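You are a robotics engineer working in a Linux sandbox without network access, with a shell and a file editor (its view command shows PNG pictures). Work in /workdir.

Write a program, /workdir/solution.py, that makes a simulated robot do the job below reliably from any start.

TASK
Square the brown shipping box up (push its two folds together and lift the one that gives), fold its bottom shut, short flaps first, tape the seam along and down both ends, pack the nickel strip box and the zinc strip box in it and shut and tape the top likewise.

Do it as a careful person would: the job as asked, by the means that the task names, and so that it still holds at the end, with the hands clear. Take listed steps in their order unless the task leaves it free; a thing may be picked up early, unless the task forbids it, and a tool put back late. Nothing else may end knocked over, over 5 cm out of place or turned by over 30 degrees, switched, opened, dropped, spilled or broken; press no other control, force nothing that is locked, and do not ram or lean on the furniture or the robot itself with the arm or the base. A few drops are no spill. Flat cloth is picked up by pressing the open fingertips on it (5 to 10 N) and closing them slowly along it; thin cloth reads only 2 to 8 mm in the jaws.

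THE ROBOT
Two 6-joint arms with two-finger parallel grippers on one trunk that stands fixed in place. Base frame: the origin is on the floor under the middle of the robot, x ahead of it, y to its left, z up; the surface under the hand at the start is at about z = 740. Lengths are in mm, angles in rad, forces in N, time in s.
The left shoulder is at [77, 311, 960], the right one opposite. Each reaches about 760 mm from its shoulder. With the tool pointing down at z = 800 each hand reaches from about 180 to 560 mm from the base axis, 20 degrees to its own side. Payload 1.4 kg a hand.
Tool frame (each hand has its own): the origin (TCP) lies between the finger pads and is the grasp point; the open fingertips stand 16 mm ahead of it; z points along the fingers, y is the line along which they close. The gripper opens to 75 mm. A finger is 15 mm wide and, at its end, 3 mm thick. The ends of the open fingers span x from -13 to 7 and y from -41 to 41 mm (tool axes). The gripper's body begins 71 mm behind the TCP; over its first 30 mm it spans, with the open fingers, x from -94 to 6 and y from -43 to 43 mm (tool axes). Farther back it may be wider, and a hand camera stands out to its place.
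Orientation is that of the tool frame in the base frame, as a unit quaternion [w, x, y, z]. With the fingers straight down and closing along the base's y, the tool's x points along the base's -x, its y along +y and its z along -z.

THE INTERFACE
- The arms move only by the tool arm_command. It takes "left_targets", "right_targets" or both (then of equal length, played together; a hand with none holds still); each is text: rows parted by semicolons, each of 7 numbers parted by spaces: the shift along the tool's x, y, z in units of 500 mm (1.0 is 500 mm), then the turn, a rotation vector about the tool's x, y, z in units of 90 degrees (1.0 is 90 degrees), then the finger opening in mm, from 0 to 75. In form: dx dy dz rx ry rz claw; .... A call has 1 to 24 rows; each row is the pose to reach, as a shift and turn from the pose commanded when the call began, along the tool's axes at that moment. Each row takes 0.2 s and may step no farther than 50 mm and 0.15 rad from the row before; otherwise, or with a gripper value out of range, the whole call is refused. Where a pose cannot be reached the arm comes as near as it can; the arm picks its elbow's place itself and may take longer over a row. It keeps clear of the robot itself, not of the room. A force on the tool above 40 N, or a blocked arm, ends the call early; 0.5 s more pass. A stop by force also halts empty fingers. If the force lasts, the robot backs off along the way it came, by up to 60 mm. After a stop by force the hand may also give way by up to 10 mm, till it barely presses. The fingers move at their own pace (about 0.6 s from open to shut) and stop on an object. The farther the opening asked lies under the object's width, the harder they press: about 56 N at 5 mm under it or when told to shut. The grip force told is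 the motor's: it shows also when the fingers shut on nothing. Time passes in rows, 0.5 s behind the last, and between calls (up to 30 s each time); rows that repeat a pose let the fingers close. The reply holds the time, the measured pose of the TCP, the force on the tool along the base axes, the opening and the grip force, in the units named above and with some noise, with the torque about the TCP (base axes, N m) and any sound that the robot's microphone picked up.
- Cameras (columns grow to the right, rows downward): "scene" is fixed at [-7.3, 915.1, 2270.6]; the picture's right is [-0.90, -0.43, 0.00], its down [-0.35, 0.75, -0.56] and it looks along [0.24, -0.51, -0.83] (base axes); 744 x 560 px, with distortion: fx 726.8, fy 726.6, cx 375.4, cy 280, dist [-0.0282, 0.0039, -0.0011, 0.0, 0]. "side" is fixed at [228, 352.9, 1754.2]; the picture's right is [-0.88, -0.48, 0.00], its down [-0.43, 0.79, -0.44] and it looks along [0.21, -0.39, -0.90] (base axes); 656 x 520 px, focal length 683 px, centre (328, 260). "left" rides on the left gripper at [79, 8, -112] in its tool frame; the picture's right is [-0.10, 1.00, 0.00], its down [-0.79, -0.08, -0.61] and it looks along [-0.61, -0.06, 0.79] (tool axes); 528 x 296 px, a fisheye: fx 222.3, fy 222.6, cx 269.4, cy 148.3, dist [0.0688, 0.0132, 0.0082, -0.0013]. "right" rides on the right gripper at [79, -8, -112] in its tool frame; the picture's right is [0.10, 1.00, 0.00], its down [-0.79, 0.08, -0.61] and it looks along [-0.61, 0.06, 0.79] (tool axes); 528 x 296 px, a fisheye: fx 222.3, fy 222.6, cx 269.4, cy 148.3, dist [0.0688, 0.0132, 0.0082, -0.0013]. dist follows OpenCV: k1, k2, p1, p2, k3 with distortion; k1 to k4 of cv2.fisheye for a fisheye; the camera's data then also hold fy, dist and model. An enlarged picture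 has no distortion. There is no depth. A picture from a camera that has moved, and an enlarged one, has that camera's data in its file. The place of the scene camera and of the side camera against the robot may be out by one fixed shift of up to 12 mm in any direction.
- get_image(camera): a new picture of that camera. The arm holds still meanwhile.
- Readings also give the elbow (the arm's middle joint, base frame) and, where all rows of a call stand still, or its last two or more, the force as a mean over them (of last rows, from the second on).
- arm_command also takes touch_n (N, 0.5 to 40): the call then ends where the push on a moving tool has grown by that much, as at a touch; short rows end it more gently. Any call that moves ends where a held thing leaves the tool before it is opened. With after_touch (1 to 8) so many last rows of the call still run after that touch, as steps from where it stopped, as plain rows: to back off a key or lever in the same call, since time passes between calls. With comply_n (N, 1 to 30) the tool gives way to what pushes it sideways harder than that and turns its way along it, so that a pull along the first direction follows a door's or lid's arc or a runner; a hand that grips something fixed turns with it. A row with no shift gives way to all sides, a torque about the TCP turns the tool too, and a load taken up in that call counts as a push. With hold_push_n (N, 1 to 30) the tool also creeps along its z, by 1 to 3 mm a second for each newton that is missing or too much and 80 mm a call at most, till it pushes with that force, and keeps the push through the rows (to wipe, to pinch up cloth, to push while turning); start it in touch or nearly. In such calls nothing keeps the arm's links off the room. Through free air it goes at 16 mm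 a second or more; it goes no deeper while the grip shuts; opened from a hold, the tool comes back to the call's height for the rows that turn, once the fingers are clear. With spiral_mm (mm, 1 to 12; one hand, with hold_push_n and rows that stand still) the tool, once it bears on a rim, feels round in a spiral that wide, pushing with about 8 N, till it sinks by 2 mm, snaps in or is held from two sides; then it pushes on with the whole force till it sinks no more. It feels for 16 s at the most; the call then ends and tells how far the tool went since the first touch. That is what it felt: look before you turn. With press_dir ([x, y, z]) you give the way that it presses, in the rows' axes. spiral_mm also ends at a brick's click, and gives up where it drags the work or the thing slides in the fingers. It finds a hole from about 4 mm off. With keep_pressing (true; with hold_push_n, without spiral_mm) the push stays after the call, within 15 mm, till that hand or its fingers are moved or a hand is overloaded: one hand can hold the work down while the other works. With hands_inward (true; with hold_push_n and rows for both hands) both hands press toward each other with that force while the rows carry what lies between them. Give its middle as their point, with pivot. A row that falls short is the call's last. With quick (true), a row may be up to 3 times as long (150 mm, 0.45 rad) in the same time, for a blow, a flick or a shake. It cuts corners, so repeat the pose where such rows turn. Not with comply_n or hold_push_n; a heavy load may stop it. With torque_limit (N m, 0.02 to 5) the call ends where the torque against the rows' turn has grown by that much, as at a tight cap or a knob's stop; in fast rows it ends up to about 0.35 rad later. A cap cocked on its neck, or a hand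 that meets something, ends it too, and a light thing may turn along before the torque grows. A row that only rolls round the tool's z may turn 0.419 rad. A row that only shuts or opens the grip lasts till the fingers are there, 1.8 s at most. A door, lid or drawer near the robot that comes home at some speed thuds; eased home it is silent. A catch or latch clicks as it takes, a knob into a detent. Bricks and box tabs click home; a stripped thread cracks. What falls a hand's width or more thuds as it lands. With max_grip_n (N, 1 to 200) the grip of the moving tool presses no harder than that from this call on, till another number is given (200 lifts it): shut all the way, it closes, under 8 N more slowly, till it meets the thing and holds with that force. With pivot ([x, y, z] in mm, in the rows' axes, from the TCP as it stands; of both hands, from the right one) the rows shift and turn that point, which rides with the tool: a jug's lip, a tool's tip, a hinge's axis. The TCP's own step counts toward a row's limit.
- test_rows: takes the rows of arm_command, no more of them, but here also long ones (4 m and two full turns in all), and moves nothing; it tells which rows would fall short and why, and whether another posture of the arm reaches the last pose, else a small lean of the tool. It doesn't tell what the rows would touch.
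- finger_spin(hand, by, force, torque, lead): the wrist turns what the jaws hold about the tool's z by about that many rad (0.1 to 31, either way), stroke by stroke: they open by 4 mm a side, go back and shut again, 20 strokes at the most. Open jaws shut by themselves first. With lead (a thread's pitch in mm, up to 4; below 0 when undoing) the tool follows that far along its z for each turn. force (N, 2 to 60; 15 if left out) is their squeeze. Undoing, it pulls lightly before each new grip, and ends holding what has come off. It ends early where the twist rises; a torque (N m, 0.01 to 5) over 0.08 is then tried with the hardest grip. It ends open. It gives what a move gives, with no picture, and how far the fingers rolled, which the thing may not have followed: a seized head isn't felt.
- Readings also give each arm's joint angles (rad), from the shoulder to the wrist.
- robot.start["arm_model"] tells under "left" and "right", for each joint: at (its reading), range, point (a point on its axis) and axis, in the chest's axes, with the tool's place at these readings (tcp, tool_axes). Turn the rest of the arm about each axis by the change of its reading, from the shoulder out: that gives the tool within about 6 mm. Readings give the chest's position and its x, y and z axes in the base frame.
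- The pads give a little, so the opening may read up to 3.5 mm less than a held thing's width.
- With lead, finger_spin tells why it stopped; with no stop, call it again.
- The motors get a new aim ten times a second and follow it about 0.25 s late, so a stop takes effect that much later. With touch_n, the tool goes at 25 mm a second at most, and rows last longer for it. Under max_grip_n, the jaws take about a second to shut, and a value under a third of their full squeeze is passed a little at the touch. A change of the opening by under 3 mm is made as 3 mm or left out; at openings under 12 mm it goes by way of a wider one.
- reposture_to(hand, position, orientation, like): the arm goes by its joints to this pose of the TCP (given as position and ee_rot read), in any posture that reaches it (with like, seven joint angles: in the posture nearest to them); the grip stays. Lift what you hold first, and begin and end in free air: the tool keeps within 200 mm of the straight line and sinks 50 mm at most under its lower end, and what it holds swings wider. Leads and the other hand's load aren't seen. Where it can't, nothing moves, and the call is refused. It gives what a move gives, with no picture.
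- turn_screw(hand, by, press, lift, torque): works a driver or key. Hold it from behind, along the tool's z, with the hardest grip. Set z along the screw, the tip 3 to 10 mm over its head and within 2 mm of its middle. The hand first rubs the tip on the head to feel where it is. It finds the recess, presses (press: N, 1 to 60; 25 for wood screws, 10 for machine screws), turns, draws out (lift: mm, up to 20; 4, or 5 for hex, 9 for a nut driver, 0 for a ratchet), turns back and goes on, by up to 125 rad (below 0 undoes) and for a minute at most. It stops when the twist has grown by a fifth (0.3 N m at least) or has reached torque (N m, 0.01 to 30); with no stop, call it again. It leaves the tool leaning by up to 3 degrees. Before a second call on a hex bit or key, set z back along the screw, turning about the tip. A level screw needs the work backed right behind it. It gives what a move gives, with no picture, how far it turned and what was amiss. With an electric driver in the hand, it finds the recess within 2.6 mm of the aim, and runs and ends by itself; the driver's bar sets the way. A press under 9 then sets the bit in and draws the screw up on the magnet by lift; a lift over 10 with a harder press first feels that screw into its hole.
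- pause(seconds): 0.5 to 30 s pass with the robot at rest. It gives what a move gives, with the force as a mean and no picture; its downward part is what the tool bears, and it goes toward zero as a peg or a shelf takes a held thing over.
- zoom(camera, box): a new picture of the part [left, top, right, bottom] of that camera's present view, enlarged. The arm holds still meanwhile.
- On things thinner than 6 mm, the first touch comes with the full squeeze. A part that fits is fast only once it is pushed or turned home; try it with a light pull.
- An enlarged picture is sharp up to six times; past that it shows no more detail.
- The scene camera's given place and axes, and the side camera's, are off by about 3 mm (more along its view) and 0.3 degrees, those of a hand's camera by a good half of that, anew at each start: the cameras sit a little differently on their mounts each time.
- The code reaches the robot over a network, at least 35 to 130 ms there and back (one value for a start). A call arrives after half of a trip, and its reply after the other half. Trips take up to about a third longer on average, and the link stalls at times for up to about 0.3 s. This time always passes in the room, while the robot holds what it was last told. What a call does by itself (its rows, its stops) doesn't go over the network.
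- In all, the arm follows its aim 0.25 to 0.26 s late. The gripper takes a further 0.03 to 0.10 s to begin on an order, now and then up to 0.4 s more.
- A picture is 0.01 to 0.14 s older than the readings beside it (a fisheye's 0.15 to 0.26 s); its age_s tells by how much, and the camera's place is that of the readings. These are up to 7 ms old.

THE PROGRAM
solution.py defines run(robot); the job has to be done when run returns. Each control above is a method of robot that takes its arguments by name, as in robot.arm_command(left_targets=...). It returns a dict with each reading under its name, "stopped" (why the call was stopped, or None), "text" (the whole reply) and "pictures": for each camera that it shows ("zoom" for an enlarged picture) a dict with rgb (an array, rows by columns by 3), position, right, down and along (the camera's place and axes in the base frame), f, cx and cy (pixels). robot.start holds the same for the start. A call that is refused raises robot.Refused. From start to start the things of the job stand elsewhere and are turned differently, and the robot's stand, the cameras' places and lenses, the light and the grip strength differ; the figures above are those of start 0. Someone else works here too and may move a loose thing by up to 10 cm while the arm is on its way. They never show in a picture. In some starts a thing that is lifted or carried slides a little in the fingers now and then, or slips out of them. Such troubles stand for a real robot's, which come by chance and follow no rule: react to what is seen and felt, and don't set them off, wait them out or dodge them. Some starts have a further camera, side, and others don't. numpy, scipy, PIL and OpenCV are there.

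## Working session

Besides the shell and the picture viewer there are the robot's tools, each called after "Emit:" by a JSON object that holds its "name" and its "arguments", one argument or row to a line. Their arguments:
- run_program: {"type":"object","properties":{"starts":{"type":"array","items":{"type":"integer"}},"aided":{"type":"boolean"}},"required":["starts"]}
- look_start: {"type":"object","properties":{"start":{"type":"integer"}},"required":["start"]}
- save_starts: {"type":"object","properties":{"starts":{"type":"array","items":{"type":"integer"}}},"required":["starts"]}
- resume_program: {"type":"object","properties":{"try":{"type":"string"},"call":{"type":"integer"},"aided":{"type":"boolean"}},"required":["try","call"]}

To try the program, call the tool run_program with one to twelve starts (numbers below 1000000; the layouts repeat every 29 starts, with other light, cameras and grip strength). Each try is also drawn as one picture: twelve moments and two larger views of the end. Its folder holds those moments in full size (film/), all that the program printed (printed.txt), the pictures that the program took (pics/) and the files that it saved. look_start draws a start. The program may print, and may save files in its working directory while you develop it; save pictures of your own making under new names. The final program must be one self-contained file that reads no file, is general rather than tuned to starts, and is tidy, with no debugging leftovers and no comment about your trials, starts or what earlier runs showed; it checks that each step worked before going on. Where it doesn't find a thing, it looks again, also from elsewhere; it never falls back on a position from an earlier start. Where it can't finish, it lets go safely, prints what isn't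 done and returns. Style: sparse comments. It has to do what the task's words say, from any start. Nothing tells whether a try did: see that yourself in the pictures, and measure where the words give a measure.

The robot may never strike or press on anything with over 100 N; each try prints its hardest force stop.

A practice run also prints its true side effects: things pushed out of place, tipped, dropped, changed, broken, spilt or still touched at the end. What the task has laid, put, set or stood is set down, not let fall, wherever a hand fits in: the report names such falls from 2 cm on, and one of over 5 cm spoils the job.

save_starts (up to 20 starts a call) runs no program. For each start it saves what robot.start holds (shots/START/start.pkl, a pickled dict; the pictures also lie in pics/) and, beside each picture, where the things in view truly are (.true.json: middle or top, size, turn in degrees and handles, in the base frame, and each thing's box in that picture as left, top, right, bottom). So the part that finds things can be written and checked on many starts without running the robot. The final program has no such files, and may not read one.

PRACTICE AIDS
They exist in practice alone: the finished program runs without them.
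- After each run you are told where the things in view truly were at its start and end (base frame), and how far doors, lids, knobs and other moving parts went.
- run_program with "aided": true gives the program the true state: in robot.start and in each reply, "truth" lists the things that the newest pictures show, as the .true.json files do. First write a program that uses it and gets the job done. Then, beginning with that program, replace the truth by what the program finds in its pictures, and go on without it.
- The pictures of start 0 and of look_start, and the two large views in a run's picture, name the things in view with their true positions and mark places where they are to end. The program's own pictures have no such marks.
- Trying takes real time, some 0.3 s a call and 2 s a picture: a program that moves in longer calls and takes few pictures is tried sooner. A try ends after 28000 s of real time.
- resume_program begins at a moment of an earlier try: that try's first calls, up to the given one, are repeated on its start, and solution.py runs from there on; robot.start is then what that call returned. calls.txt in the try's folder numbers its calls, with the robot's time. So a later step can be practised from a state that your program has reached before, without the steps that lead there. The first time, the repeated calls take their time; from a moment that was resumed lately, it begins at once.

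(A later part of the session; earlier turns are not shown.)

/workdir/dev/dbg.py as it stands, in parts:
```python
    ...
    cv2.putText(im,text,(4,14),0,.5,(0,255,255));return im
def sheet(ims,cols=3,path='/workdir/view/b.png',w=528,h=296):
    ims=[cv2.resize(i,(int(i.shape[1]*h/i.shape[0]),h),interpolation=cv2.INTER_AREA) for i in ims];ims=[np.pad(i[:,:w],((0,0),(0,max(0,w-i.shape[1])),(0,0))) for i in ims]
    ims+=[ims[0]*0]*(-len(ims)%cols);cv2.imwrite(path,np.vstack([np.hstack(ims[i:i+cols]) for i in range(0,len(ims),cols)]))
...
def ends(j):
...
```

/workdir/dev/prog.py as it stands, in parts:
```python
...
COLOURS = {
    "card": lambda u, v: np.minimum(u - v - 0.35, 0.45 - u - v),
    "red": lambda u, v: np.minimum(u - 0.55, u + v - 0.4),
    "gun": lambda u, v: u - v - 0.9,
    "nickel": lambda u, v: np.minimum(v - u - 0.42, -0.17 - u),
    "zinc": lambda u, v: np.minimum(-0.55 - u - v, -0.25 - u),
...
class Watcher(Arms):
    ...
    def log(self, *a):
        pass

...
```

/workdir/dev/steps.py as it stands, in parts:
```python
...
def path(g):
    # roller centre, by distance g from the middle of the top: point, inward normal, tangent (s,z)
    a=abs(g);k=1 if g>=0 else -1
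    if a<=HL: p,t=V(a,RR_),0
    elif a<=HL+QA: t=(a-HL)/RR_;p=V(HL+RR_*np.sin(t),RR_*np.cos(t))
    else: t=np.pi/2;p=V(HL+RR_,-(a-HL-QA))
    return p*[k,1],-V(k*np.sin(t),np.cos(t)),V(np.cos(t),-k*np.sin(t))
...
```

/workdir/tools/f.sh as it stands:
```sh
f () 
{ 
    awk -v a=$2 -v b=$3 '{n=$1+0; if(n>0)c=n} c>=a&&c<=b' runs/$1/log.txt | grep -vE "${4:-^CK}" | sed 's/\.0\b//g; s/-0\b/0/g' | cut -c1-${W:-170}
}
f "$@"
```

```bash
cd /workdir; for a in "106 1081 1310" "95 719 930" "88 759 960" "90 603 800"; do set -- $a; echo "=== $1"; W=200 tools/f.sh 103_start$1 $2 $3 | grep -E "site|pushed|land|rolled|cut|whole|TROUBLE|reach|slack"; done; python3 - <<'E'
import cv2,numpy as np,glob
ims=[]
for f in sorted(glob.glob('/workdir/runs/103_*/ends.png')):
    im=cv2.imread(f);print(f,im.shape);im=np.pad(im,((0,4),(0,700-im.shape[1]),(0,0)));cv2.putText(im,f.split('/')[3][4:],(4,14),0,.5,(0,255,255));ims.append(im)
cv2.imwrite('/workdir/view/b.png',cv2.resize(np.vstack(ims),None,fx=1.5,fy=1.5))
E
```

```text
=== 106
1081 site top (360.2,-114.2,8,16.2,59.5) -10.4 -6.5
1101 ** reach left row 8 (row 8: the arm would meet the robot's body; short by 23 mm and 0.07 rad) [('(51,36,129,-21,71,72)', 268, -23), ('(51,36,129,-21,71,72)', 268, -23)]
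1103 ** reach left row 1 (row 1: the arm would meet the robot's body; short by 8 mm and 0.017 rad) [('(51,37,129,-20,72,71)', 266, -25), ('(51,37,129,-20,72,71)', 266, -25)]
1129 land -167.7 (108.4,0.7,-48.9) -2.77 true(115,3,-50) err(-7,-3,1) raw(-2,-2,2) box(0,-1,0) seen 1 (3,-2,0,0) sight 1 73 rip
1148 rolled 13 3 -138.9 true(116,6,-16) err(-5,-7,0) raw(-5,-1,2) box(1,-1,0) seen 1 (6,-3,1,1) sight 1 54
1154 pushed (372.7,-107.1,9.2) (0.7,1.3,-1.3) true(93,3,33) err(-4,-7,-1) raw(2,-4,1) box(0,-2,0) seen 0.9 (6,-4,2,0) sight 1 54
1158 pushed (373.5,-107,9.1) (-6,-2.8,0.8) true(120,8,33) err(-6,2,-3) raw(1,-2,2) box(0,-1,0) seen 1 (6,-5,2,0) sight 1 59
1162 pushed (389.4,-101.1,9.6) (-4.3,0.7,-2.7) true(110,1,32) err(-5,-1,-2) raw(3,-6,3) box(0,-1,-1) seen 1 (7,-5,2,0) sight 1 64
1166 pushed (410,-100.1,9.6) (-3.4,-2.9,-1.9) true(126,1,39) err(-7,-2,0) raw(-16,-3,1) box(-18,-2,-1) seen 1 (6,-4,2,0) sight 1 73
1176 land -88 (86.8,-1.1,10.8) -2.76 true(93,4,13) err(-6,-5,-2) raw(-16,-6,-1) box(-18,-2,-1) seen 1 (7,-4,2,0) sight 1 72 rip
1258 rolled 54 10 82.9 true(-83,-4,14) err(0,4,-1) raw(1,-5,-7) box(1,-1,-1) seen 0.9 (8,-3,2,0) sight 0 0
1260 ** reach right row 9 (row 9: the arm would meet the robot's body; short by 7 mm and 0.017 rad) [('(-4,-39,172,33,8,48)', 7, 8), ('(-4,-39,172,33,8,48)', 7, 8)]
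1269 ** reach right row 1 (row 1: the arm would meet the robot's body; short by 6 mm and 0.035 rad) [('(-6,-30,171,15,6,40)', 3, 15), ('(-6,-30,171,15,6,40)', 3, 15)]
1270 ** reach right row 1 (row 1: the arm would meet the robot's body; short by 4 mm and 0.052 rad) [('(-6,-30,171,15,6,40)', 3, 15), ('(-6,-30,171,15,6,40)', 3, 15)]
1271 land 140.7 (-109.6,-2.6,-13.3) -2.32 true(-115,-10,-19) err(5,8,5) raw(6,-1,-1) box(1,-1,-1) seen 0.9 (5,-2,2,0) sight 0.4 8 ipriprip
1297 rolled 17 2 149 true(-115,-12,-31) err(-1,8,5) raw(6,-2,-1) box(1,-1,-1) seen 0.9 (5,-2,2,-1) sight 0.5 9
1299 ** reach right row 2 (row 2: the arm would meet the robot's body; short by 7 mm and 0.052 rad) [('(-3,-16,173,5,5,43)', 2, 3), ('(-3,-16,173,5,5,43)', 2, 3)]
1303 cut 52
1304 whole True
=== 95
719 site top (391.2,-92.6,13.6,25.6,39.7) 4.4 7.7
  ! slack -1 right (511,-60,1132) (8,52,24,90,25,81)
755 land -167.7 (106.3,2.5,-47.3) -1.70 true(116,0,-44) err(-10,2,-3) raw(-4,5,1) box(1,0,0) seen 1 (1,-1,-1,0) sight 1 66 nap, rip
772 rolled 11 2 -138.8 true(117,-2,-11) err(-8,4,-5) raw(-7,6,0) box(0,-1,0) seen 1 (2,-2,0,0) sight 1 83
778 pushed (396.8,-91.2,10.8) (-14.7,-7,-1.1) true(115,-6,37) err(-5,2,-3) raw(0,6,0) box(1,0,0) seen 1 (2,-2,0,0) sight 1 51
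782 pushed (416.3,-83.7,10.9) (-10.7,-3.4,-1.9) true(98,-10,37) err(-5,2,-2) raw(0,6,1) box(0,-1,0) seen 1 (2,-2,0,0) sight 1 51
786 pushed (416.4,-83.5,10.9) (-17.6,-7,-2) true(127,-7,38) err(-5,2,-3) raw(-1,6,0) box(1,-1,0) seen 1 (2,-2,0,0) sight 1 62
790 pushed (435.6,-75.8,11.3) (-13,-3.7,-2.1) true(107,-10,45) err(-5,1,-3) raw(0,5,1) box(2,0,0) seen 1 (2,-2,0,0) sight 0.9 59
800 land -88 (87.4,-2.6,7.5) -1.98 true(91,-1,13) err(-3,-1,-5) raw(2,3,-1) box(1,-1,0) seen 1 (2,-3,0,0) sight 1 54 rip
881 rolled 53 11 86.9 true(-88,2,12) err(1,0,1) raw(4,0,-7) box(2,-1,-1) seen 0.9 (3,-3,0,0) sight 0.1 2
891 land 140.7 (-110.4,0.8,-14.2) -3.6 true(-115,0,-23) err(5,1,9) raw(8,1,1) box(2,-1,0) seen 1 (3,-3,1,0) sight 0.7 11 ipriprip
908 rolled 11 2 172.4 true(-115,-4,-57) err(-2,2,8) raw(6,3,0) box(2,-1,0) seen 0.9 (6,-3,1,0) sight 0.8 12
912 cut 48
913 whole True
=== 88
759 site top (393,59.9,17.7,24.6,31) 2.90 4.4
823 land -167.7 (106.5,7.7,-49.2) 0.69 true(117,-1,-41) err(-10,9,-8) raw(4,8,7) box(3,6,0) seen 1 (3,-5,1,0) sight 1 60 nap, rip
841 rolled 12 2 -140.5 true(115,0,-9) err(-4,2,-9) raw(3,6,7) box(3,6,0) seen 1 (1,-5,1,1) sight 1 43
847 pushed (411.3,80.9,14.1) (3.3,0.1,-1.4) true(116,-1,50) err(-4,-2,-5) raw(-14,-5,3) box(-21,-2,0) seen 1 (3,-5,2,0) sight 1 51
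857 land -88 (83.5,-2.9,6.9) -1.77 true(93,-4,14) err(-10,1,-7) raw(-18,-2,1) box(-21,-2,0) seen 1 (3,-5,2,0) sight 0.9 53 rip
932 rolled 50 12 84.3 true(-88,-2,14) err(4,0,0) raw(5,1,1) box(1,6,0) seen 1 (3,-5,2,0) sight 0.3 4
942 land 140.7 (-97,-4.4,-14.1) 0.61 true(-115,0,-20) err(18,-5,6) raw(18,-4,7) box(2,6,-1) seen 0.9 (3,-4,2,0) sight 0.2 3 ipriprip
956 TROUBLE the roller has left the seam
=== 90
603 site top (422.6,-197.9,0.8,27.6,67) 17.4 18.6
646 land -167.7 (109,2.5,-48.3) -2.01 true(117,9,-46) err(-8,-7,-3) raw(-6,-8,-1) box(6,-1,0) seen 1 (1,-4,1,0) sight 1 58 nap, rip
664 rolled 12 2 -135.7 true(117,8,-11) err(-3,-6,-2) raw(-5,-6,-1) box(6,-1,0) seen 1 (1,-4,1,0) sight 0.9 70
670 pushed (414.7,-194.7,-1) (-14.8,-5.5,-2.2) true(117,1,37) err(-2,-8,-4) raw(0,-7,-2) box(5,-1,0) seen 1 (2,-4,1,0) sight 0.9 56
674 pushed (436.2,-190.3,-1.1) (-10.4,-1.4,-2.2) true(99,-5,36) err(0,-7,-2) raw(2,-5,-2) box(6,-1,0) seen 1 (2,-4,1,0) sight 1 85
678 pushed (436.6,-190.2,-1.1) (-17.1,-4.8,-1.2) true(119,-1,38) err(-1,-6,-4) raw(1,-4,-2) box(5,-1,0) seen 1 (1,-4,1,0) sight 1 62
682 pushed (460.7,-186.7,0.4) (-12.2,-2.5,-2.2) true(98,-6,39) err(-2,-7,-5) raw(2,-5,-3) box(6,-1,0) seen 1 (1,-4,1,0) sight 0.9 90
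686 pushed (484.3,-187.4,0.4) (-8.7,-2.9,-2.5) true(123,-1,42) err(-5,-7,-1) raw(-21,-4,-3) box(-15,-1,0) seen 1 (1,-4,1,0) sight 0.9 67
696 land -88 (86.6,-3.4,11.4) -4.8 true(91,6,13) err(-4,-9,-2) raw(-20,-7,-4) box(-15,-1,0) seen 1 (2,-5,1,0) sight 1 63 rip
769 rolled 48 10 84.4 true(-77,12,13) err(-7,-11,1) raw(-23,-10,-2) box(-15,-1,0) seen 0.9 (4,-6,0,-1) sight 0.8 22
779 land 140.7 (-114.7,-2.8,-15.9) -2.74 true(-116,12,-25) err(2,-15,9) raw(-15,-14,6) box(-15,-1,0) seen 0.8 (4,-6,0,-1) sight 0.5 8 ipriprip
788 rolled 6 3 169.2 true(-115,15,-54) err(-1,-15,7) raw(-16,-14,5) box(-15,-1,0) seen 0.8 (6,-7,0,-1) sight 0.6 9
793 cut 52
794 whole True
/workdir/runs/103_start106/ends.png (160, 646, 3)
/workdir/runs/103_start88/ends.png (160, 646, 3)
/workdir/runs/103_start90/ends.png (160, 646, 3)
/workdir/runs/103_start95/ends.png (160, 646, 3)
```

View /workdir/view/b.png

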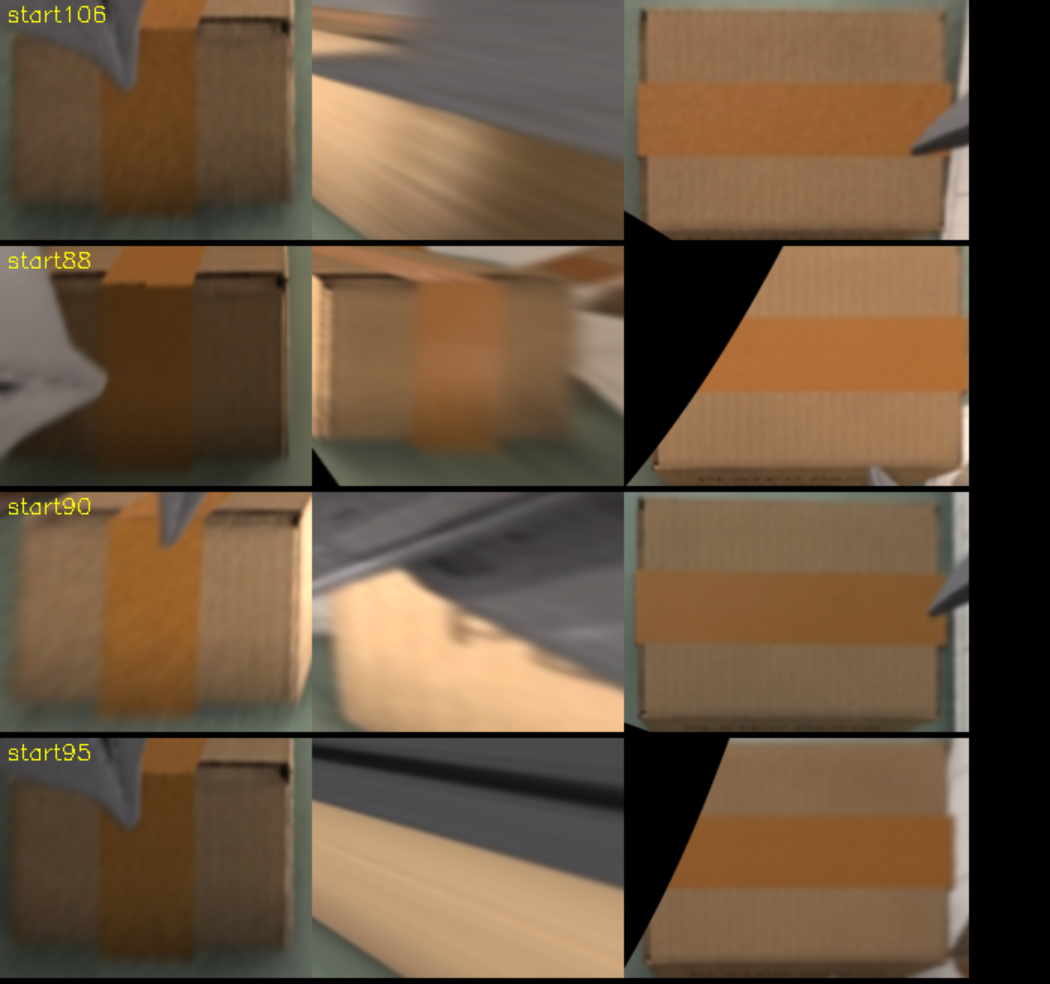

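```bash
cd /workdir; diff old/c13/g_plan.py src/g_plan.py; cat tools/plan.py tools/sub.py; cat src/a_geo.py | sed -n 1,125p
```

```text
48,54c48,55
<         """x: the box's place, the hand's lean on the gun, and how far the tape goes down the ends."""
<         grip, last = on_handle(x[3]), CORNER + x[4]
<         rolling = [taping(grip, -last, 8), taping(grip, -CORNER), taping(grip, -90), taping(grip, CORNER + 10, 8),
<                    *(taping(grip, way, 0, steer) for way in (90, last) for steer in (-2, 2))]
<         margins = [self.support(x, (102, 72)) + (5 if end == "bottom" else 35), (x[4] - 32) * 3, 45 - abs(x[3] - 20) * 1.3,
<                    self.margins(self.right, framed(x, rolling, RIM[end]), ("table", "gun", *MOVABLE), in_hand(GUN, grip)),
<                    self.margins(self.left, framed(x, [holding(-70, -9, 50), holding(0, 50, 0)], RIM[end]), MOVABLE)]
---
>         """x: the box's place, the hand's lean on the gun, and how far the box is pushed out for the near wall."""
>         grip, out = on_handle(x[3]), np.r_[from_local(x, x[4] * X * (end == "top"))[:2], x[2]]
>         far = [taping(grip, -TAIL, 8), taping(grip, -CORNER, 15)]
>         near = [taping(grip, -95, 13), taping(grip, CORNER + 10, 8), *(taping(grip, way, 0, steer) for way in (90, TAIL) for steer in (-2, 2))]
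>         margins = [self.support(x, (102, 72)) + (5 if end == "bottom" else 35), 45 - abs(x[3] - 20) * 1.3, 40 - abs(x[4] - 30) / 3,
>                    self.room(box_shape(*stands(end, out, 90, 90))) - 3,
>                    self.margins(self.right, framed(x, far, RIM[end]) + framed(out, near, RIM[end]), ("table", "gun", *MOVABLE), in_hand(GUN, grip)),
>                    self.margins(self.left, framed(x, [holding(-70, -9, 50), holding(-80, -9, 0), holding(0, 50, 0)], RIM[end]), MOVABLE)]
72c73
<         far = min(self.leaflet[0] - 160, 430)
---
>         far = min(self.leaflet[0] - 170, 415)
74,75c75,76
<             options = [(far, y, turn, 22 - turn / 2, 38) for y, turn in ((-180, 0), (-140, 0), (-120, 10), (-90, 15), (-60, 20), (0, 20), (60, 23))]
<             self.sites[end] = optimum(options, (-15, 20, 6, 6, -3), lambda x: self.sealing_margins(x, end))
---
>             options = [(far, y, turn, 26 - turn / 2, 45) for y, turn in ((-180, 0), (-140, 0), (-140, 10), (-90, 15), (0, 20), (60, 23))]
>             self.sites[end] = optimum(options, (-15, 20, 6, 6, 15), partial(self.sealing_margins, end=end))
import sys;sys.path.insert(0,'/workdir/dev')
from dbg import *
class Rb: start=pickle.load(open('/workdir/shots/0/start.pkl','rb'))
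S=pickle.load(open('/workdir/dev/sites.pkl','rb'))
def site(s):
    j=Dev(Rb) if hasattr(prog,'Job') else Planner(Rb);d=S[s];j.bounds,j.leaflet=d['bounds'],d['leaflet'];j.obstacles['leaflet']=on_table(LEAFLET,j.leaflet);j.places['box']=d['places']['box'];j.obstacles['box']=box_shape('side',j.places['box'])
    for k in LOOSE: j.note(k,d['places'][k])
    return j
def low(m):
    v=[np.min(a) for a in m];k=int(np.argmin(v));return '%.0f#%d.%d'%(v[k],k,np.argmin(m[k]))
if __name__=='__main__':
  for s in map(int,sys.argv[1:]):
    j=site(s);t=time.time();j.plan_sites();T=j.sites;A=j.work_area()
    print(s,ii(T['flat']),ii(T['bottom flaps'][:2]),low(j.squaring_margins(np.r_[T['flat'],T['bottom flaps'][:2]])),'|',ii(T['top flaps']),low(j.short_flap_margins(T['top flaps'],'top')),*['| '+ii(T[e])+' '+low(j.sealing_margins(T[e],e)) for e in RIM],'|',ii([distance(corners(j.obstacles[k]),A).min() for k in STRIPS]),'%.0fs'%(time.time()-t))
import glob
def sub(a,b,n=1):
    fs=[f for f in glob.glob('/workdir/src/*.py') if a in open(f).read()]
    assert len(fs)==1,(a,fs)
    s=open(fs[0]).read();assert s.count(a)==n,(a,s.count(a));open(fs[0],'w').write(s.replace(a,b))
def redef(name,text):
    import re
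    for f in glob.glob('/workdir/src/*.py'):
        s=open(f).read();m=re.search(r'^( *)def %s\(.*?(?=\n+\1(?:def |@)|\n\n\n\S|\n*\Z)'%name,s,re.S|re.M)
        if m:
            open(f,'w').write(s[:m.start()]+text.strip('\n')+s[m.end():]);return
    assert 0,name
"""Squares a flat shipping box, shuts and tapes its bottom, packs it, shuts and tapes its top."""
import re
from collections import Counter
from contextlib import suppress
from functools import partial
from itertools import product

import cv2
import numpy as np
from scipy.optimize import minimize

X, Y, Z = np.eye(3)
DOWN = np.diag([-1.0, 1.0, -1.0])
TABLE = 740.0
rad, deg, norm = np.radians, np.degrees, np.linalg.norm


class Trouble(Exception):
    """A step did not have its effect."""


# ---------------------------------------------------------------- geometry

def vec(*values):
    return np.array(values, float)


def unit(v):
    return v / norm(v)


def cross(a, b):
    return np.array([a[1] * b[2] - a[2] * b[1], a[2] * b[0] - a[0] * b[2], a[0] * b[1] - a[1] * b[0]])


def sin(degrees):
    return np.sin(rad(degrees))


def cos(degrees):
    return np.cos(rad(degrees))


def wrap(degrees, period=360):
    return (degrees + period / 2) % period - period / 2


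def heading(v):
    return deg(np.arctan2(v[1], v[0]))


def rot(w):
    return cv2.Rodrigues(np.asarray(w, float))[0]


def rotvec(R):
    return cv2.Rodrigues(np.ascontiguousarray(R))[0].ravel()


def Rx(degrees):
    return rot(X * rad(degrees))


def Ry(degrees):
    return rot(Y * rad(degrees))


def Rz(degrees):
    return rot(Z * rad(degrees))


def from_quaternion(q):
    return rot(unit(vec(*q[1:]) + 1e-12) * 2 * np.arctan2(norm(q[1:]), q[0]))


def to_quaternion(R):
    w = rotvec(R) + 1e-12
    return np.r_[np.cos(norm(w) / 2), np.sin(norm(w) / 2) * unit(w)]


def aim(z, x_hint):
    z = unit(z)
    x = unit(x_hint - z * (x_hint @ z))
    return np.c_[x, cross(z, x), z]


def turn_about(axis, a, b):
    return np.arctan2(axis @ cross(a, b), a @ b - (a @ axis) * (b @ axis))


def block(centre, half, R=np.eye(3)):
    """A cuboid as four rows: its centre and its three half edges."""
    return np.vstack([centre, (R * half).T])


def placed(blocks, R, p):
    blocks = np.asarray(blocks) @ R.T
    blocks[:, 0] += p
    return blocks


def corners(blocks):
    signs = np.array([(1, *s) for s in product((-1, 0, 1), repeat=3)], float)
    return (signs @ np.asarray(blocks)).reshape(-1, 3)


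def distance(points, blocks):
    """Signed distance from each point to the nearest block."""
    half = norm(blocks[:, 1:], axis=2)
    local = (points[None] - blocks[:, :1]) @ (blocks[:, 1:] / half[..., None]).transpose(0, 2, 1)
    over = np.abs(local) - half[:, None]
    return (norm(np.maximum(over, 0), axis=2) + np.minimum(over.max(2), 0)).min(0)


def hits(origin, rays, blocks):
    inverse = np.linalg.inv(blocks[:, 1:])
    start = (origin - blocks[:, :1]) @ inverse
    step = rays @ inverse + 1e-12
    a, b = (-1 - start) / step, (1 - start) / step
    return (np.maximum(np.minimum(a, b).max(2), 0) < np.maximum(a, b).min(2)).any(0)
```

```bash
cd /workdir; cat src/b_arm.py
```

```text
# ---------------------------------------------------------------- arms

JOINTS = [0, 1, 3, 4, 5, 6]
STIFFNESS = vec(80, 80, 80, 10, 10, 10)
FRICTION = rad(vec(0.35, 1.2, 1.2, 1.0, 0.9, 0.9))
TIP = vec(0, 0, 15)
BLOCKED = 95  # a command farther than this from the tool would stop the arm


class Chain:
    def __init__(self, model, chest):
        self.home = vec(*model["at"])[JOINTS]
        self.low, self.high = np.array(model["range"])[JOINTS].T
        self.axes = np.array([unit(vec(*model["axis"][i])) for i in JOINTS])
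        self.points = np.array(model["point"])[JOINTS] + chest
        self.p = vec(*model["tcp"]) + chest
        self.R = aim(vec(*model["tool_axes"][2]), vec(*model["tool_axes"][0]))
        self.wrist = self.points[5] + self.axes[5] * ((self.points[4] - self.points[5]) @ self.axes[5])

    def links(self, q):
        R, t, axes, points = np.eye(3), np.zeros(3), [], []
        for axis, point, angle in zip(self.axes, self.points, q - self.home):
            axes.append(R @ axis)
            points.append(R @ point + t)
            R = R @ rot(axis * angle)
            t = points[-1] - R @ point
        return R @ self.p + t, R @ self.R, np.array(axes), np.array(points)

    def pose(self, q):
        return self.links(q)[:2]

    def solve(self, p, R, offsets=0):
        """Joint angles for a pose, and how many degrees they keep from the nearest limit."""
        A, P, R = self.axes, self.points, R @ self.R.T
        wrist = p + R @ (self.wrist - self.p) - P[0]
        base = turn_about(A[0], self.wrist - P[0], wrist)
        back = rot(-base * A[0])
        wrist, R = back @ wrist + P[0], back @ R
        side = np.arccos(np.clip(R @ A[5] @ A[1], -1, 1)) - np.arccos(A[5] @ A[1])
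        side *= np.sign(A[4] @ cross(A[1], A[5]))
        pitch = turn_about(A[1], rot(side * A[4]) @ A[5], R @ A[5])
        roll = turn_about(A[5], self.R[:, 0], rot(-side * A[4]) @ rot(-pitch * A[1]) @ R @ self.R[:, 0])
        span = wrist - rot(pitch * A[1]) @ (self.wrist - P[3]) - P[1]
        upper, fore = P[2] - P[1], P[3] - P[2]
        bend = (span @ span - upper @ upper - fore @ fore) / (2 * norm(upper) * norm(fore))
        elbow = np.arccos(np.clip(bend, -1, 0.985)) - turn_about(A[1], upper, fore)
        shoulder = turn_about(A[1], upper + rot(elbow * A[1]) @ fore, span)
        q = self.home + [base, shoulder, elbow, pitch - shoulder - elbow, side, roll]
        low, high = self.low + offsets, self.high + offsets
        q = rad(wrap(deg(q - (low + high) / 2))) + (low + high) / 2
        slack = min(deg(np.minimum(q - low, high - q).min()), (0.96 - bend) * 60)
        return np.clip(q, low, high), slack


class Goal:
    """Where the tool point `at` is to be, and the force that it is to exert there."""

    def __init__(self, p, R, gap=None, force=(0, 0, 0), at=TIP):
        self.p, self.R, self.gap, self.force, self.at = vec(*p), R, gap, vec(*force), vec(*at)

    @property
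    def tcp(self):
        return self.p - self.R @ self.at

    def but(self, shift=0, **changes):
        goal = Goal(**{**vars(self), **changes})
        goal.p = goal.p + shift
        return goal


def hand_parts(gap):
    """Convex pieces of a hand in its tool frame: two fingers, palm, camera and wrist."""
    finger = ((6, 15, 3), (-8, 15, 3), (6, -10, 11), (-32, -10, 11), (6, -32, 19), (-55, -32, 19), (-95, -52, 20),
              (6, -55, 24), (6, -20, 0), (-45, -20, 0), (6, -55, 0))
    wide = max(43, gap / 2 + 25)
    parts = [[(x, k * (gap / 2 + width), z) for x, z, width in finger] for k in (-1, 1)]
    parts += [list(product((-95, -45, 6), (-wide, 0, wide), (-56, -90))), list(product((35, 65, 100), (-22, 22), (-100, -138)))]
    parts += [[(-44 + 40 * cos(a), 40 * sin(a), z) for a in range(0, 360, 60) for z in (-110, -160, -205)]]
    return [np.array(part, float) for part in parts]


class Arm:
    """One arm. `error` holds its joint offsets and base shift; poses and goals are corrected by it."""

    def __init__(self, name, reply):
        self.name, self.side = name, 1 if name == "left" else -1
        self.chain = Chain(reply["arm_model"][name], vec(*reply["chest position"]))
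        self.error = np.zeros(9)
        self.unload()
        self.read(reply)
        self.resync()
        self.sent, self.adrift = self.chain.pose(self.joints), True

    def unload(self):
        self.load, self.grip, self.mass, self.mass_at, self.held = None, None, 0.0, np.zeros(3), np.zeros((0, 3))

    def read(self, reply):
        self.joints = vec(*reply[self.name + "_joint angles"])[JOINTS]
        self.gap = reply[self.name + "_finger_gap"]

    def resync(self):
        gap = self.goal.gap if hasattr(self, "goal") else 75
        self.q, self.lead = self.joints + self.error[:6], np.zeros(6)
        self.goal = Goal(self.point(), self.pose()[1], gap)

    def pose(self, q=None):
        p, R = self.chain.pose(self.joints + self.error[:6] if q is None else q)
        return p + self.error[6:], R

    def point(self, at=TIP):
        p, R = self.pose()
        return p + R @ at

    def lag(self):
        return self.point(self.goal.at) - self.goal.p

    def solve(self, goal):
        return self.chain.solve(goal.tcp - self.error[6:], goal.R, self.error[:6])

    def parts(self, q, gap):
        p, R, _, joints = self.chain.links(q)
        limbs = [np.array([a + (b - a) * t + 40 * d for t in (0, 0.3, 0.6, 1) for d in (X, Y, Z, -Y, -Z)])
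                 for a, b in (joints[[3, 2]], joints[[2, 1]])]
        return [part + self.error[6:] for part in [h @ R.T + p for h in hand_parts(gap) + [self.held]] + limbs]

    def body(self, q, gap):
        return np.vstack(self.parts(q, gap)[:-1])

    def fold(self, q):
        """The room between the hand's camera and the upper arm."""
        p, R, _, (_, shoulder, elbow, *_) = self.chain.links(q - self.error[:6])
        points, along = hand_parts(0)[3] @ R.T + p - shoulder, unit(elbow - shoulder)
        return norm(points - np.outer(np.clip(points @ along, 0, norm(elbow - shoulder)), along), axis=1).min() - 30

    def command(self, goal):
        """The pose to send so that the soft joints come to rest at the goal."""
        q = self.solve(goal)[0]
        self.lead = np.clip(self.lead + (q - self.q) / 0.004, -1, 1)
        self.q, self.goal = q, goal
        p, R, axes, points = self.chain.links(q)
        torque = np.cross(axes, p + R @ goal.at - points) @ goal.force
        torque += np.cross(axes, p + R @ self.mass_at - points) @ Z * 9.81 * self.mass
        give = self.lead * FRICTION + torque / 1000 / STIFFNESS
        q = q - self.error[:6] + give / max(1, norm(give @ np.cross(axes, p - points)) / BLOCKED)
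        return self.chain.pose(np.clip(q, self.chain.low + 0.005, self.chain.high - 0.005))

    def push(self):
        """The force at the tool point, from how far it is held off its goal."""
        p, R, axes, points = self.chain.links(self.q)
        J = np.cross(axes, p + R @ self.goal.at - points)
        return self.goal.force - np.linalg.solve(J.T @ (J / STIFFNESS[:, None]) / 1000, self.lag())


def between(p0, R0, p1, R1, t):
    return p0 + (p1 - p0) * t, rot(rotvec(R1 @ R0.T) * t) @ R0


def pieces(*ratios):
    return max(1, int(np.ceil(max(ratios) - 1e-6)))


def worst(margins):
    return -4 * np.log(np.exp(-np.clip(np.hstack(margins), -1000, 45) / 4).sum())


def best_of(options, margins):
    return max(options, key=lambda option: worst(margins(option)))


def optimum(options, steps, margins):
    """The best that a local search finds from the three best options."""
    def cost(x):
        return -worst(margins(vec(*x)))

    results = [minimize(cost, x, method="Nelder-Mead", options={"maxfev": 160, "initial_simplex": np.vstack([x, x + np.diag(steps)])})
               for x in sorted(options, key=cost)[:3]]
    return min(results, key=lambda result: result.fun).x


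class Arms:
    def __init__(self, robot):
        self.robot = robot
        self.left, self.right = Arm("left", robot.start), Arm("right", robot.start)
        self.both = (self.left, self.right)
        self.sounds = ""
        self.obstacles = {"shelf": [block((20, 0, 868), (152, 490, 40)), block((0, 0, 1200), (55, 55, 310))],
                          "table": [block((400, 0, TABLE - 100), (900, 1200, 100))]}

    def call(self, control, **arguments):
        reply = getattr(self.robot, control)(**arguments)
        if "left_position" in reply:
            for arm in self.both:
                arm.read(reply)
        self.sounds += str(reply.get("heard") or "")
        return reply

    def wait(self, seconds):
        for _ in range(pieces(seconds / 30)):
            self.call("pause", seconds=seconds / pieces(seconds / 30))

    def move(self, paths, step=30, turn=0.1, hold=1):
        """Leads each arm's tool through its goals, in step with the other."""
        paths = {arm: [path] if isinstance(path, Goal) else path for arm, path in paths.items()}
        rows = {arm: [] for arm in paths}
        for i in range(max(map(len, paths.values()))):
            legs = {}
            for arm, path in paths.items():
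                b, a = path[min(i, len(path) - 1)], arm.goal
                legs[arm] = a.but(p=a.tcp + a.R @ b.at), b.but(gap=a.gap if b.gap is None else b.gap)
            n = max(pieces(norm(b.p - a.p) / step, norm(rotvec(b.R @ a.R.T)) / turn, norm(b.force - a.force) / 2.5)
                    for a, b in legs.values())
            for t in np.arange(1, n + 1) / n:
                poses = {}
                for arm, (a, b) in legs.items():
                    goal = Goal(*between(a.p, a.R, b.p, b.R, t), b.gap, a.force + (b.force - a.force) * t, b.at)
                    poses[arm] = (*(rows[arm][-1][:2] if rows[arm] else arm.sent), *arm.command(goal))
                m = max(pieces(norm(p1 - p0) / 48, norm(rotvec(R1 @ R0.T)) / 0.145) for p0, R0, p1, R1 in poses.values())
                for arm in paths:
                    rows[arm] += [(*between(*poses[arm], (j + 1) / m), arm.goal.gap) for j in range(m)]
        self.send({arm: r + r[-1:] * hold for arm, r in rows.items()})

    def send(self, rows):
        while count := min(map(len, rows.values())):
            count, targets = pieces(count / pieces(count / 24)), {}
            for arm, part in rows.items():
                p0, R0 = arm.sent
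                lines = [np.r_[R0.T @ (p - p0) / 500, rotvec(R0.T @ R) / (np.pi / 2), gap] for p, R, gap in part[:count]]
                targets[arm.name + "_targets"] = "; ".join(" ".join("%.5f" % v for v in line) for line in lines)
            reply = self.call("arm_command", **targets)
            if reply["stopped"]:
                for arm in rows:
                    arm.sent, arm.adrift = arm.chain.pose(arm.joints), True
                    arm.resync()
                raise Trouble("a move was stopped: %s" % reply["stopped"])
            for arm, key in product(rows, reply):
                if key.startswith(arm.name) and "reach" in key:  # a row that falls short ends the call for both arms
                    arm.adrift, count = True, min(count, *map(int, re.findall(r"row (\d+)", reply[key]) or [count]))
            for arm, part in rows.items():
                arm.sent, rows[arm] = part[count - 1][:2], part[count:]

    def firm_up(self, *arms):
        """Adds the level force that the tools lack to stand at their goals."""
        self.move({arm: arm.goal.but(force=np.r_[np.clip(arm.push()[:2], -6, 6), arm.goal.force[2]]) for arm in arms}, hold=2)

    def grip(self, arm, gap):
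        self.move({arm: arm.goal.but(gap=gap)}, hold=4)

    def anchor(self, arm):
        """Makes the commanded pose exactly known; for use in free air."""
        p, R = arm.chain.pose(arm.joints)
        try:
            self.call("reposture_to", hand=arm.name, position=p.tolist(), orientation=to_quaternion(R).tolist(),
                      like=np.insert(arm.joints, 2, 0).tolist())
        except self.robot.Refused:
            return
        arm.resync()
        arm.sent, arm.adrift = (p, R), False

    def clearance(self, arm, postures, gap=None, ignore=()):
        gap = max(arm.gap, arm.goal.gap) if gap is None else gap
        points = np.vstack([arm.body(q, gap) for q in postures])
        room = distance(points, np.vstack([b for name, b in self.obstacles.items() if name not in ignore]))
        if "arm" not in ignore:
            other = self.right if arm is self.left else self.left
            room = np.minimum(room, norm(points[:, None] - other.body(other.q, other.gap), axis=2).min(1) - 30)
        return np.minimum(room.reshape(len(postures), -1).min(1), [arm.fold(q) for q in postures])

    def margins(self, arm, goals, ignore=(), held=None):
        """How far the goals keep from joint limits and from obstacles, both in about millimetres."""
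        postures, slacks = zip(*map(arm.solve, goals))
        before, arm.held = arm.held, arm.held if held is None else held
        room = self.clearance(arm, postures, max(goal.gap or 0 for goal in goals), ignore)
        arm.held = before
        return np.r_[2 * np.array(slacks), room]

    def eased(self, arm, goal):
        """The goal, with the hand leaning towards its shoulder as far as it must to get there."""
        axis = unit(cross(goal.p - arm.chain.points[0], Z))
        return max((goal.but(R=rot(axis * rad(a)) @ goal.R) for a in range(31)), key=lambda g: min(arm.solve(g)[1], 3))

    def home(self, arm):
        return Goal((290, 330 * arm.side, 1000), Ry(-15) @ DOWN)

    def travel(self, arm, goal, hold=1):
        """Goes to a goal by the joints, over or round what is in the way."""
        def detours(g):
            away = unit(arm.chain.points[0] * (1, 1, 0) - g.p * (1, 1, 0))
            shifts = (70 * Z, -70 * g.R[:, 2], 150 * Z + 30 * away, 60 * Z + 90 * away, 230 * Z + 70 * away)
            return [[]] + [[q] for q, slack in (arm.solve(g.but(s)) for s in shifts) if slack > -12]

        def steps(route):
            return [a + (b - a) * t for a, b in zip(route, route[1:])
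                    for n in [pieces(np.abs(b - a).max() / 0.09)] for t in np.arange(1, n + 1) / n]

        if arm.adrift:
            self.anchor(arm)
        end, home = arm.solve(goal)[0], arm.solve(self.home(arm))[0]
        gap = max(arm.gap, arm.goal.gap if goal.gap is None else goal.gap)
        routes = [[arm.q, *a, *m, *b, end] for m in ([], [home]) for a in detours(arm.goal) for b in detours(goal)]
        routes.sort(key=lambda route: np.abs(np.diff(route, axis=0)).max(1).sum() + 0.05 * len(route))
        near = np.minimum(self.clearance(arm, [arm.q, end], gap), 25) - 2
        best, best_room = None, -np.inf
        for path in map(steps, routes):
            rise = 3 * np.arange(len(path))
            room = (self.clearance(arm, path, gap) - np.minimum(22, np.minimum(near[0] + rise, near[1] + rise[::-1]))).min()
            if room > best_room:
                best, best_room = path, room
            if room >= 0:
                break
        way = [Goal(*arm.pose(q), goal.gap, at=(0, 0, 0)) for q in best[:-1]]
        pace = 0.5 if arm.load else 1
        self.move({arm: way + [goal]}, step=48 * pace, turn=0.145 * pace, hold=hold)
        if arm.adrift:
            self.anchor(arm)
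            self.move({arm: goal}, hold=hold)

    def park(self, *arms):
        for arm in arms or self.both:
            self.travel(arm, self.home(arm))
```

```bash
cd /workdir; tools/f.sh 103_start91 49 98 | grep -v " box "; tools/f.sh 103_start91 427 446| grep -v " box "; echo; tools/f.sh 103_start102 470 548| grep -v " box "; echo; W=200 tools/f.sh 103_start106 229 400| grep -E "site|gun|land|rolled|cut|whole|TROUBLE|reach|slack|\*\*|^3[5-9]"; W=200 tools/f.sh 103_start106 460 633| grep -E "site|land|rolled|cut|whole|TROUBLE|reach|slack|\*\*"; ls runs/103_start91/pics | sed -n '/^0*43[0-9]/p'
```

```text
     T front(284,-54,742) yaw -93 tilt 0 shear 2 B 0/0/0/0 T 0/0/0/0
49 site flat (391.8,44.5,0.9) -32.2 23
49 STEP drag side
52 nickel (264.2,149.1,51.3) 0.74 75
52 take nickel [0 -10 0 0] 38.6
54 nickel (267.3,149.5,51.8) 0.98 83
55 at nickel (-4.4,1.9,-1.4)
57 stow nickel (285,230,90) -10 [48 115.9 25]
61 down (-7.9,1.8,3.6) (0.2,1.2,0)
68 zinc (484,113.6,0.2) 0.83 126
68 take zinc [0 10 0 0] 41
70 zinc (486.5,112.1,0.5) 0.85 64
71 at zinc (-1.2,-1.7,1.8)
73 stow zinc (535,230,90) 10 [29.3 78 25]
78 down (-4.5,0.2,5.7) (0.3,0.3,0)
82 drag [[0 15 0] [0 30 0]] [12.1 6.2]
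87 confirm (-3,1.5,0.5) 0.92 [[73 73] [85 86] [75 95]]
90 dragged (-4.5,0,0.4) (-8.3,-1.8,7.1) (0.6,0,-4) (1.7,2.7,-4)
     T front(391,42,742) yaw -88 tilt 0 shear 2 B 0/0/0/0 T 0/0/0/0
98 site flat (391.8,44.5,0.9) 22.9 23
98 STEP open_box side
     T front(363,0,787) yaw -1 tilt 90 shear 89 B 90/90/90/90 T 0/0/1/-1
427 STEP pack top
429 contents nickel 0
429 contents zinc 0
429 pack nickel [(6.9,7.1,7.6,11.8,144.7,148.6,142.2,127.9) 36.4] (0,1,0)
432 nickel (280.1,232.2,89.2) 0.43 68
432 nickel (279.8,232.4,89.2) 0.43 68
435 nickel (279.5,231.4,89.7) 0.50 74
435 nickel (279.1,231.6,89.6) 0.50 74
438 nickel (281.3,231.1,89.5) 0.46 64
438 nickel (281,231.4,89.5) 0.46 64
438 TROUBLE the nickel was not found
     T front(363,0,787) yaw -1 tilt 90 shear 89 B 90/90/90/90 T 0/0/1/-1
445 STEP pack top

     T front(363,-15,787) yaw 0 tilt 90 shear 89 B 90/90/90/90 T 1/0/-1/0
470 STEP pack top
472 contents nickel 44
472 contents zinc 0
472 pack zinc [(7.9,17.5,32.5,40.6,118.4,127.1,120.3,120.3) 39.5] (0,1,0)
475 zinc (560.6,135.3,89.7) 1.00 116
478 zinc (560.5,135.5,89.6) 1.00 116
478 take zinc [0 -10 0 0] 37.4
480 zinc (562.8,135.9,89.9) 0.78 66
481 at zinc (0.8,1.1,2.1)
483 stow zinc (335,135,0) -10 [137.4 242.9 49]
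488 down (0.3,1.5,13.3) (0.3,0.1,0)
494 zinc (335.1,137.3,0.2) 0.99 137
494 take zinc [0 0 -30 0] 48.1
496 zinc (335.9,136.2,0.4) 1.00 75
497 at zinc (-3.5,1.4,-1.1)
504 confirm (-2.1,0.7,0.8) 0.94 [[77 92] [93 95] [114 115]]
509 down (-2.4,0.7,9.7) (0.4,0.1,0)
     T front(363,-15,787) yaw 0 tilt 90 shear 89 B 90/90/90/90 T 1/0/-1/0
519 STEP pack top
521 contents nickel 24
521 contents zinc 20
521 pack nickel [(8.9,9.3,6.5,7.3,151.4,155.8,142.4,123.6) 34.9] (0,1,0)
524 nickel (338.3,134.5,0.5) 0.00 0
524 nickel (5,-285,0) 0.00 0
527 nickel (5,-285,0) 0.00 0
527 nickel (5,-285,0) 0.00 0
530 nickel (5,-285,0) 0.00 0
530 nickel (5,-285,0) 0.00 0
530 TROUBLE the nickel was not found
     T front(363,-15,787) yaw 0 tilt 90 shear 89 B 90/90/90/90 T 1/0/-1/0
538 STEP pack top
540 contents nickel 32
540 contents zinc 30
     T front(363,-15,787) yaw 0 tilt 90 shear 89 B 90/90/90/90 T 1/0/-1/0
547 site top flaps (365,-80,90) -229.2 34.4
547 STEP shift_box top
547 shift right [1 0 90 15] 46.4

229 site bottom (381.6,-143.5,0,24.9,56.9) 11.9 12
248 gun (417.5,-429.4,9.8) 1.00 131
251 gun (422.3,-428.6,9.9) 0.99 97
252 at gun (-6.7,3.6,-2.7)
264 gun (461.3,-464.4,10.6) 0.99 155
267 gun (466.6,-467,9.8) 0.97 115
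268 at gun (0.8,0.6,0.4)
286 land -167.7 (108.9,2,-47.4) -1.99 true(114,2,-48) err(-5,0,0) raw(-2,1,1) box(0,0,0) seen 1 (4,-2,1,-1) sight 1 65 
299 rolled 10 3 -138.5 true(118,0,-14) err(-5,-1,-1) raw(-8,1,-1) box(-1,0,0) seen 1 (3,-2,2,0) sight 1 50
311 land -88 (87.1,-2.1,9.4) -3.2 true(78,3,14) err(9,-5,-4) raw(3,-3,-3) box(0,0,0) seen 1 (4,-1,1,-1) sight 0.9 35 rip
357 9/1 13/0 16/0 19/1 21/1 23/-1 P7/1.1 true(-25,0,13) err(0,-1,-2) raw(2,-2,-6) box(0,-2,0) seen 0.9 (4,-2,2,-1) sight 1 75
366 26/-1 29/0 33/2 38/2 42/1 45/2 P9/0.6 true(-52,1,13) err(2,-1,-5) raw(3,-3,-7) box(0,-2,0) seen 0.9 (5,-2,2,-1) sight 1 60
375 50/0 57/0 60/0 62/-1 65/-1 67/-1 P10/0.9 true(-69,0,12) err(0,0,1) raw(1,-2,-9) box(0,-2,0) seen 0.9 (5,-2,2,-1) sight 0.9 35
383 rolled 47 10 84.5 true(-84,3,13) err(0,-2,0) raw(1,-4,-10) box(0,-2,0) seen 0.9 (4,-2,2,-1) sight 0.8 23
  ! slack -4 right (254,-128,889) (44,-89,162,40,69,116)
  ! slack -6 right (253,-130,874) (14,-89,164,46,38,106)
389 ** reach right row 1 (row 1: joint 2, 6 at its end (1 is at the shoulder); short by 25 mm and 0.122 rad) [('(13,-89,163,42,35,104)', 114, 32), ('(13,-89,163,42,35,104)', 114, 32)]
  ! slack -4 right (255,-126,880) (46,-89,164,38,71,116)
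394 land 140.7 (-100.4,-7.3,-12.6) -1.97 true(-117,-2,-24) err(16,-5,11) raw(17,-7,1) box(6,1,3) seen 1 (3,0,1,0) sight 0.7 10 ipriprip
  ! slack -4 right (142,-100,992) (43,-89,164,44,73,108)
399 ** snap 
399 TROUBLE the roller has left the seam
460 site bottom (381.6,-143.5,0,24.9,56.9) 5.8 12
496 land -167.7 (111.6,1.8,-46.5) -3.6 true(116,3,-48) err(-4,-1,2) raw(-3,-5,-1) box(0,-5,1) seen 1 (4,-5,1,-1) sight 0.8 56 
514 rolled 12 3 -139.2 true(115,3,-14) err(-3,-3,-2) raw(-4,-5,-1) box(1,-6,1) seen 1 (4,-4,1,0) sight 0.9 116
526 land -88 (84.1,-1.4,10.2) -2.30 true(84,3,14) err(0,-5,-4) raw(3,-7,-4) box(1,-5,1) seen 1 (3,-4,1,0) sight 0.9 40 rip
599 rolled 48 9 82.4 true(-83,6,13) err(0,-5,0) raw(3,-10,-11) box(1,-5,1) seen 1 (6,-4,2,0) sight 0.9 29
609 land 140.7 (-110.6,0.2,-16.1) -2.59 true(-117,-1,-26) err(6,1,10) raw(9,-4,-2) box(1,-4,0) seen 1 (5,-3,2,0) sight 0.6 12 ipriprip
627 rolled 12 0 169.1 true(-118,2,-56) err(0,0,9) raw(10,-5,-3) box(1,-3,0) seen 1 (3,-3,1,-1) sight 0.7 10
631 ** snap 
631 cut 48
632 whole False
```

```bash
cd /workdir; ls runs/103_start91/pics | grep png | sed -n '1,400p' | tr '\n' ' ' | cut -c1-600; ls runs/103_start91/pics | wc -l; ls runs/103_start91/pics | grep -E "43[0-9].*png"; ls runs/103_start102/pics | grep -E "52[0-2].*png"
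```

```text
000_left.png 000_right.png 000_scene.png 000_side.png 006_left.png 007_right.png 008_scene.png 012_left.png 014_left.png 017_left.png 021_left.png 023_left.png 025_left.png 028_left.png 032_right.png 034_right.png 037_right.png 041_right.png 043_right.png 045_right.png 049_right.png 052_scene.png 055_left.png 057_right.png 061_scene.png 063_left.png 064_scene.png 066_left.png 083_left.png 084_scene.png 086_left.png 105_left.png 106_right.png 107_scene.png 114_left.png 116_right.png 120_scene.png 123_left.png 124_right.png 125_scene.png 148_left.png 150_right.png 153_scene.png 155_left.png 156_
456
```

```bash
cd /workdir; ls runs/103_start91/pics | grep png | tail -n +150 | tr '\n' ' ' | cut -c1-700; echo; head -c 600 runs/103_start91/calls.txt; grep -n "" runs/103_start91/calls.txt | sed -n '428,434p' | cut -c1-150;  grep -n "" runs/103_start102/calls.txt | sed -n '519,523p' | cut -c1-150
```

```text
499_left.png 500_scene.png 502_left.png 503_scene.png 505_left.png 506_scene.png 508_left.png 510_right.png 513_scene.png 515_left.png 517_left.png 518_scene.png 520_left.png 521_scene.png 523_left.png 524_scene.png 526_left.png 528_right.png 531_scene.png 533_left.png 535_left.png 536_scene.png 538_left.png 539_scene.png 541_left.png 542_scene.png 544_left.png 546_right.png 549_scene.png 551_left.png 553_left.png 554_scene.png 556_left.png 557_scene.png 559_left.png 560_scene.png 562_left.png 564_right.png 567_scene.png 569_left.png 571_left.png 572_scene.png 574_left.png 575_scene.png 577_left.png 578_scene.png 580_left.png 582_right.png 585_scene.png 587_left.png 589_left.png 590_scene.pn

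1 0.8 s reposture_to
2 2.8 s arm_command
3 3.6 s reposture_to
4 6.0 s arm_command
5 6.1 s get_image
6 6.2 s get_image
7 6.3 s get_image
8 10.3 s arm_command
9 13.8 s arm_command
10 13.9 s get_image
11 17.4 s arm_command
12 17.5 s get_image
13 19.9 s arm_command
14 20.0 s get_image
15 23.7 s arm_command
16 27.1 s arm_command
17 27.1 s get_image
18 29.2 s arm_command
19 29.2 s get_image
20 31.7 s arm_command
21 31.8 s get_image
22 35.3 s arm_command
23 35.4 s get_image
24 37.2 s arm_command
25 41.8 s arm_command
26 41.9 s get_image
27 45.6 s arm_command
28 45.7 s get_image
29 49.1 s arm_command
428:428 774.8 s arm_command
429:429 774.9 s get_image
430:430 778.9 s arm_command
431:431 779.0 s get_image
432:432 779.1 s get_image
433:433 782.1 s arm_command
434:434 782.2 s get_image
519:519 963.9 s get_image
520:520 968.7 s arm_command
521:521 968.8 s get_image
522:522 972.1 s arm_command
523:523 972.2 s get_image
```

```bash
cd /workdir; python3 - <<'E'
import glob,cv2,numpy as np,sys
sys.path.insert(0,'dev')
def pic(run,call):
    calls=[int(l.split()[0]) for l in open(f'runs/{run}/calls.txt') if 'get_image' in l]
    fs=sorted(f for f in glob.glob(f'runs/{run}/pics/*.png') if '/000_' not in f)
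    fs.sort(key=lambda f:int(f.split('/')[-1].split('_')[0]))
    return fs[calls.index(call)]
open('tools/pic.py','w').write('''import glob
def pic(run,call):
    calls=[int(l.split()[0]) for l in open(f'/workdir/runs/{run}/calls.txt') if 'get_image' in l]
    fs=sorted((f for f in glob.glob(f'/workdir/runs/{run}/pics/*.png') if '/000_' not in f),key=lambda f:int(f.split('/')[-1].split('_')[0]))
    return fs[calls.index(call)]
''')
from prog import COLOURS
rows=[]
for run,call,col in(('103_start91',431,'nickel'),('103_start91',432,'nickel'),('103_start102',521,'nickel')):
    f=pic(run,call);print(f);im=cv2.imread(f);rgb=cv2.GaussianBlur(im[...,::-1].astype(np.float32),(0,0),.8)+4
    c=np.log(rgb[...,::2]/rgb[...,1:2]);m=im.copy();m[COLOURS['nickel'](c[...,0],c[...,1])>0]=(255,0,255);m[COLOURS['zinc'](c[...,0],c[...,1])>0]=(0,255,255)
    r=np.hstack([im,m]);rows.append(cv2.resize(r,(1300,int(r.shape[0]*1300/r.shape[1]))))
cv2.imwrite('view/b.png',np.vstack(rows))
E
```

```text
runs/103_start91/pics/463_left.png
runs/103_start91/pics/464_scene.png
runs/103_start102/pics/554_left.png
```

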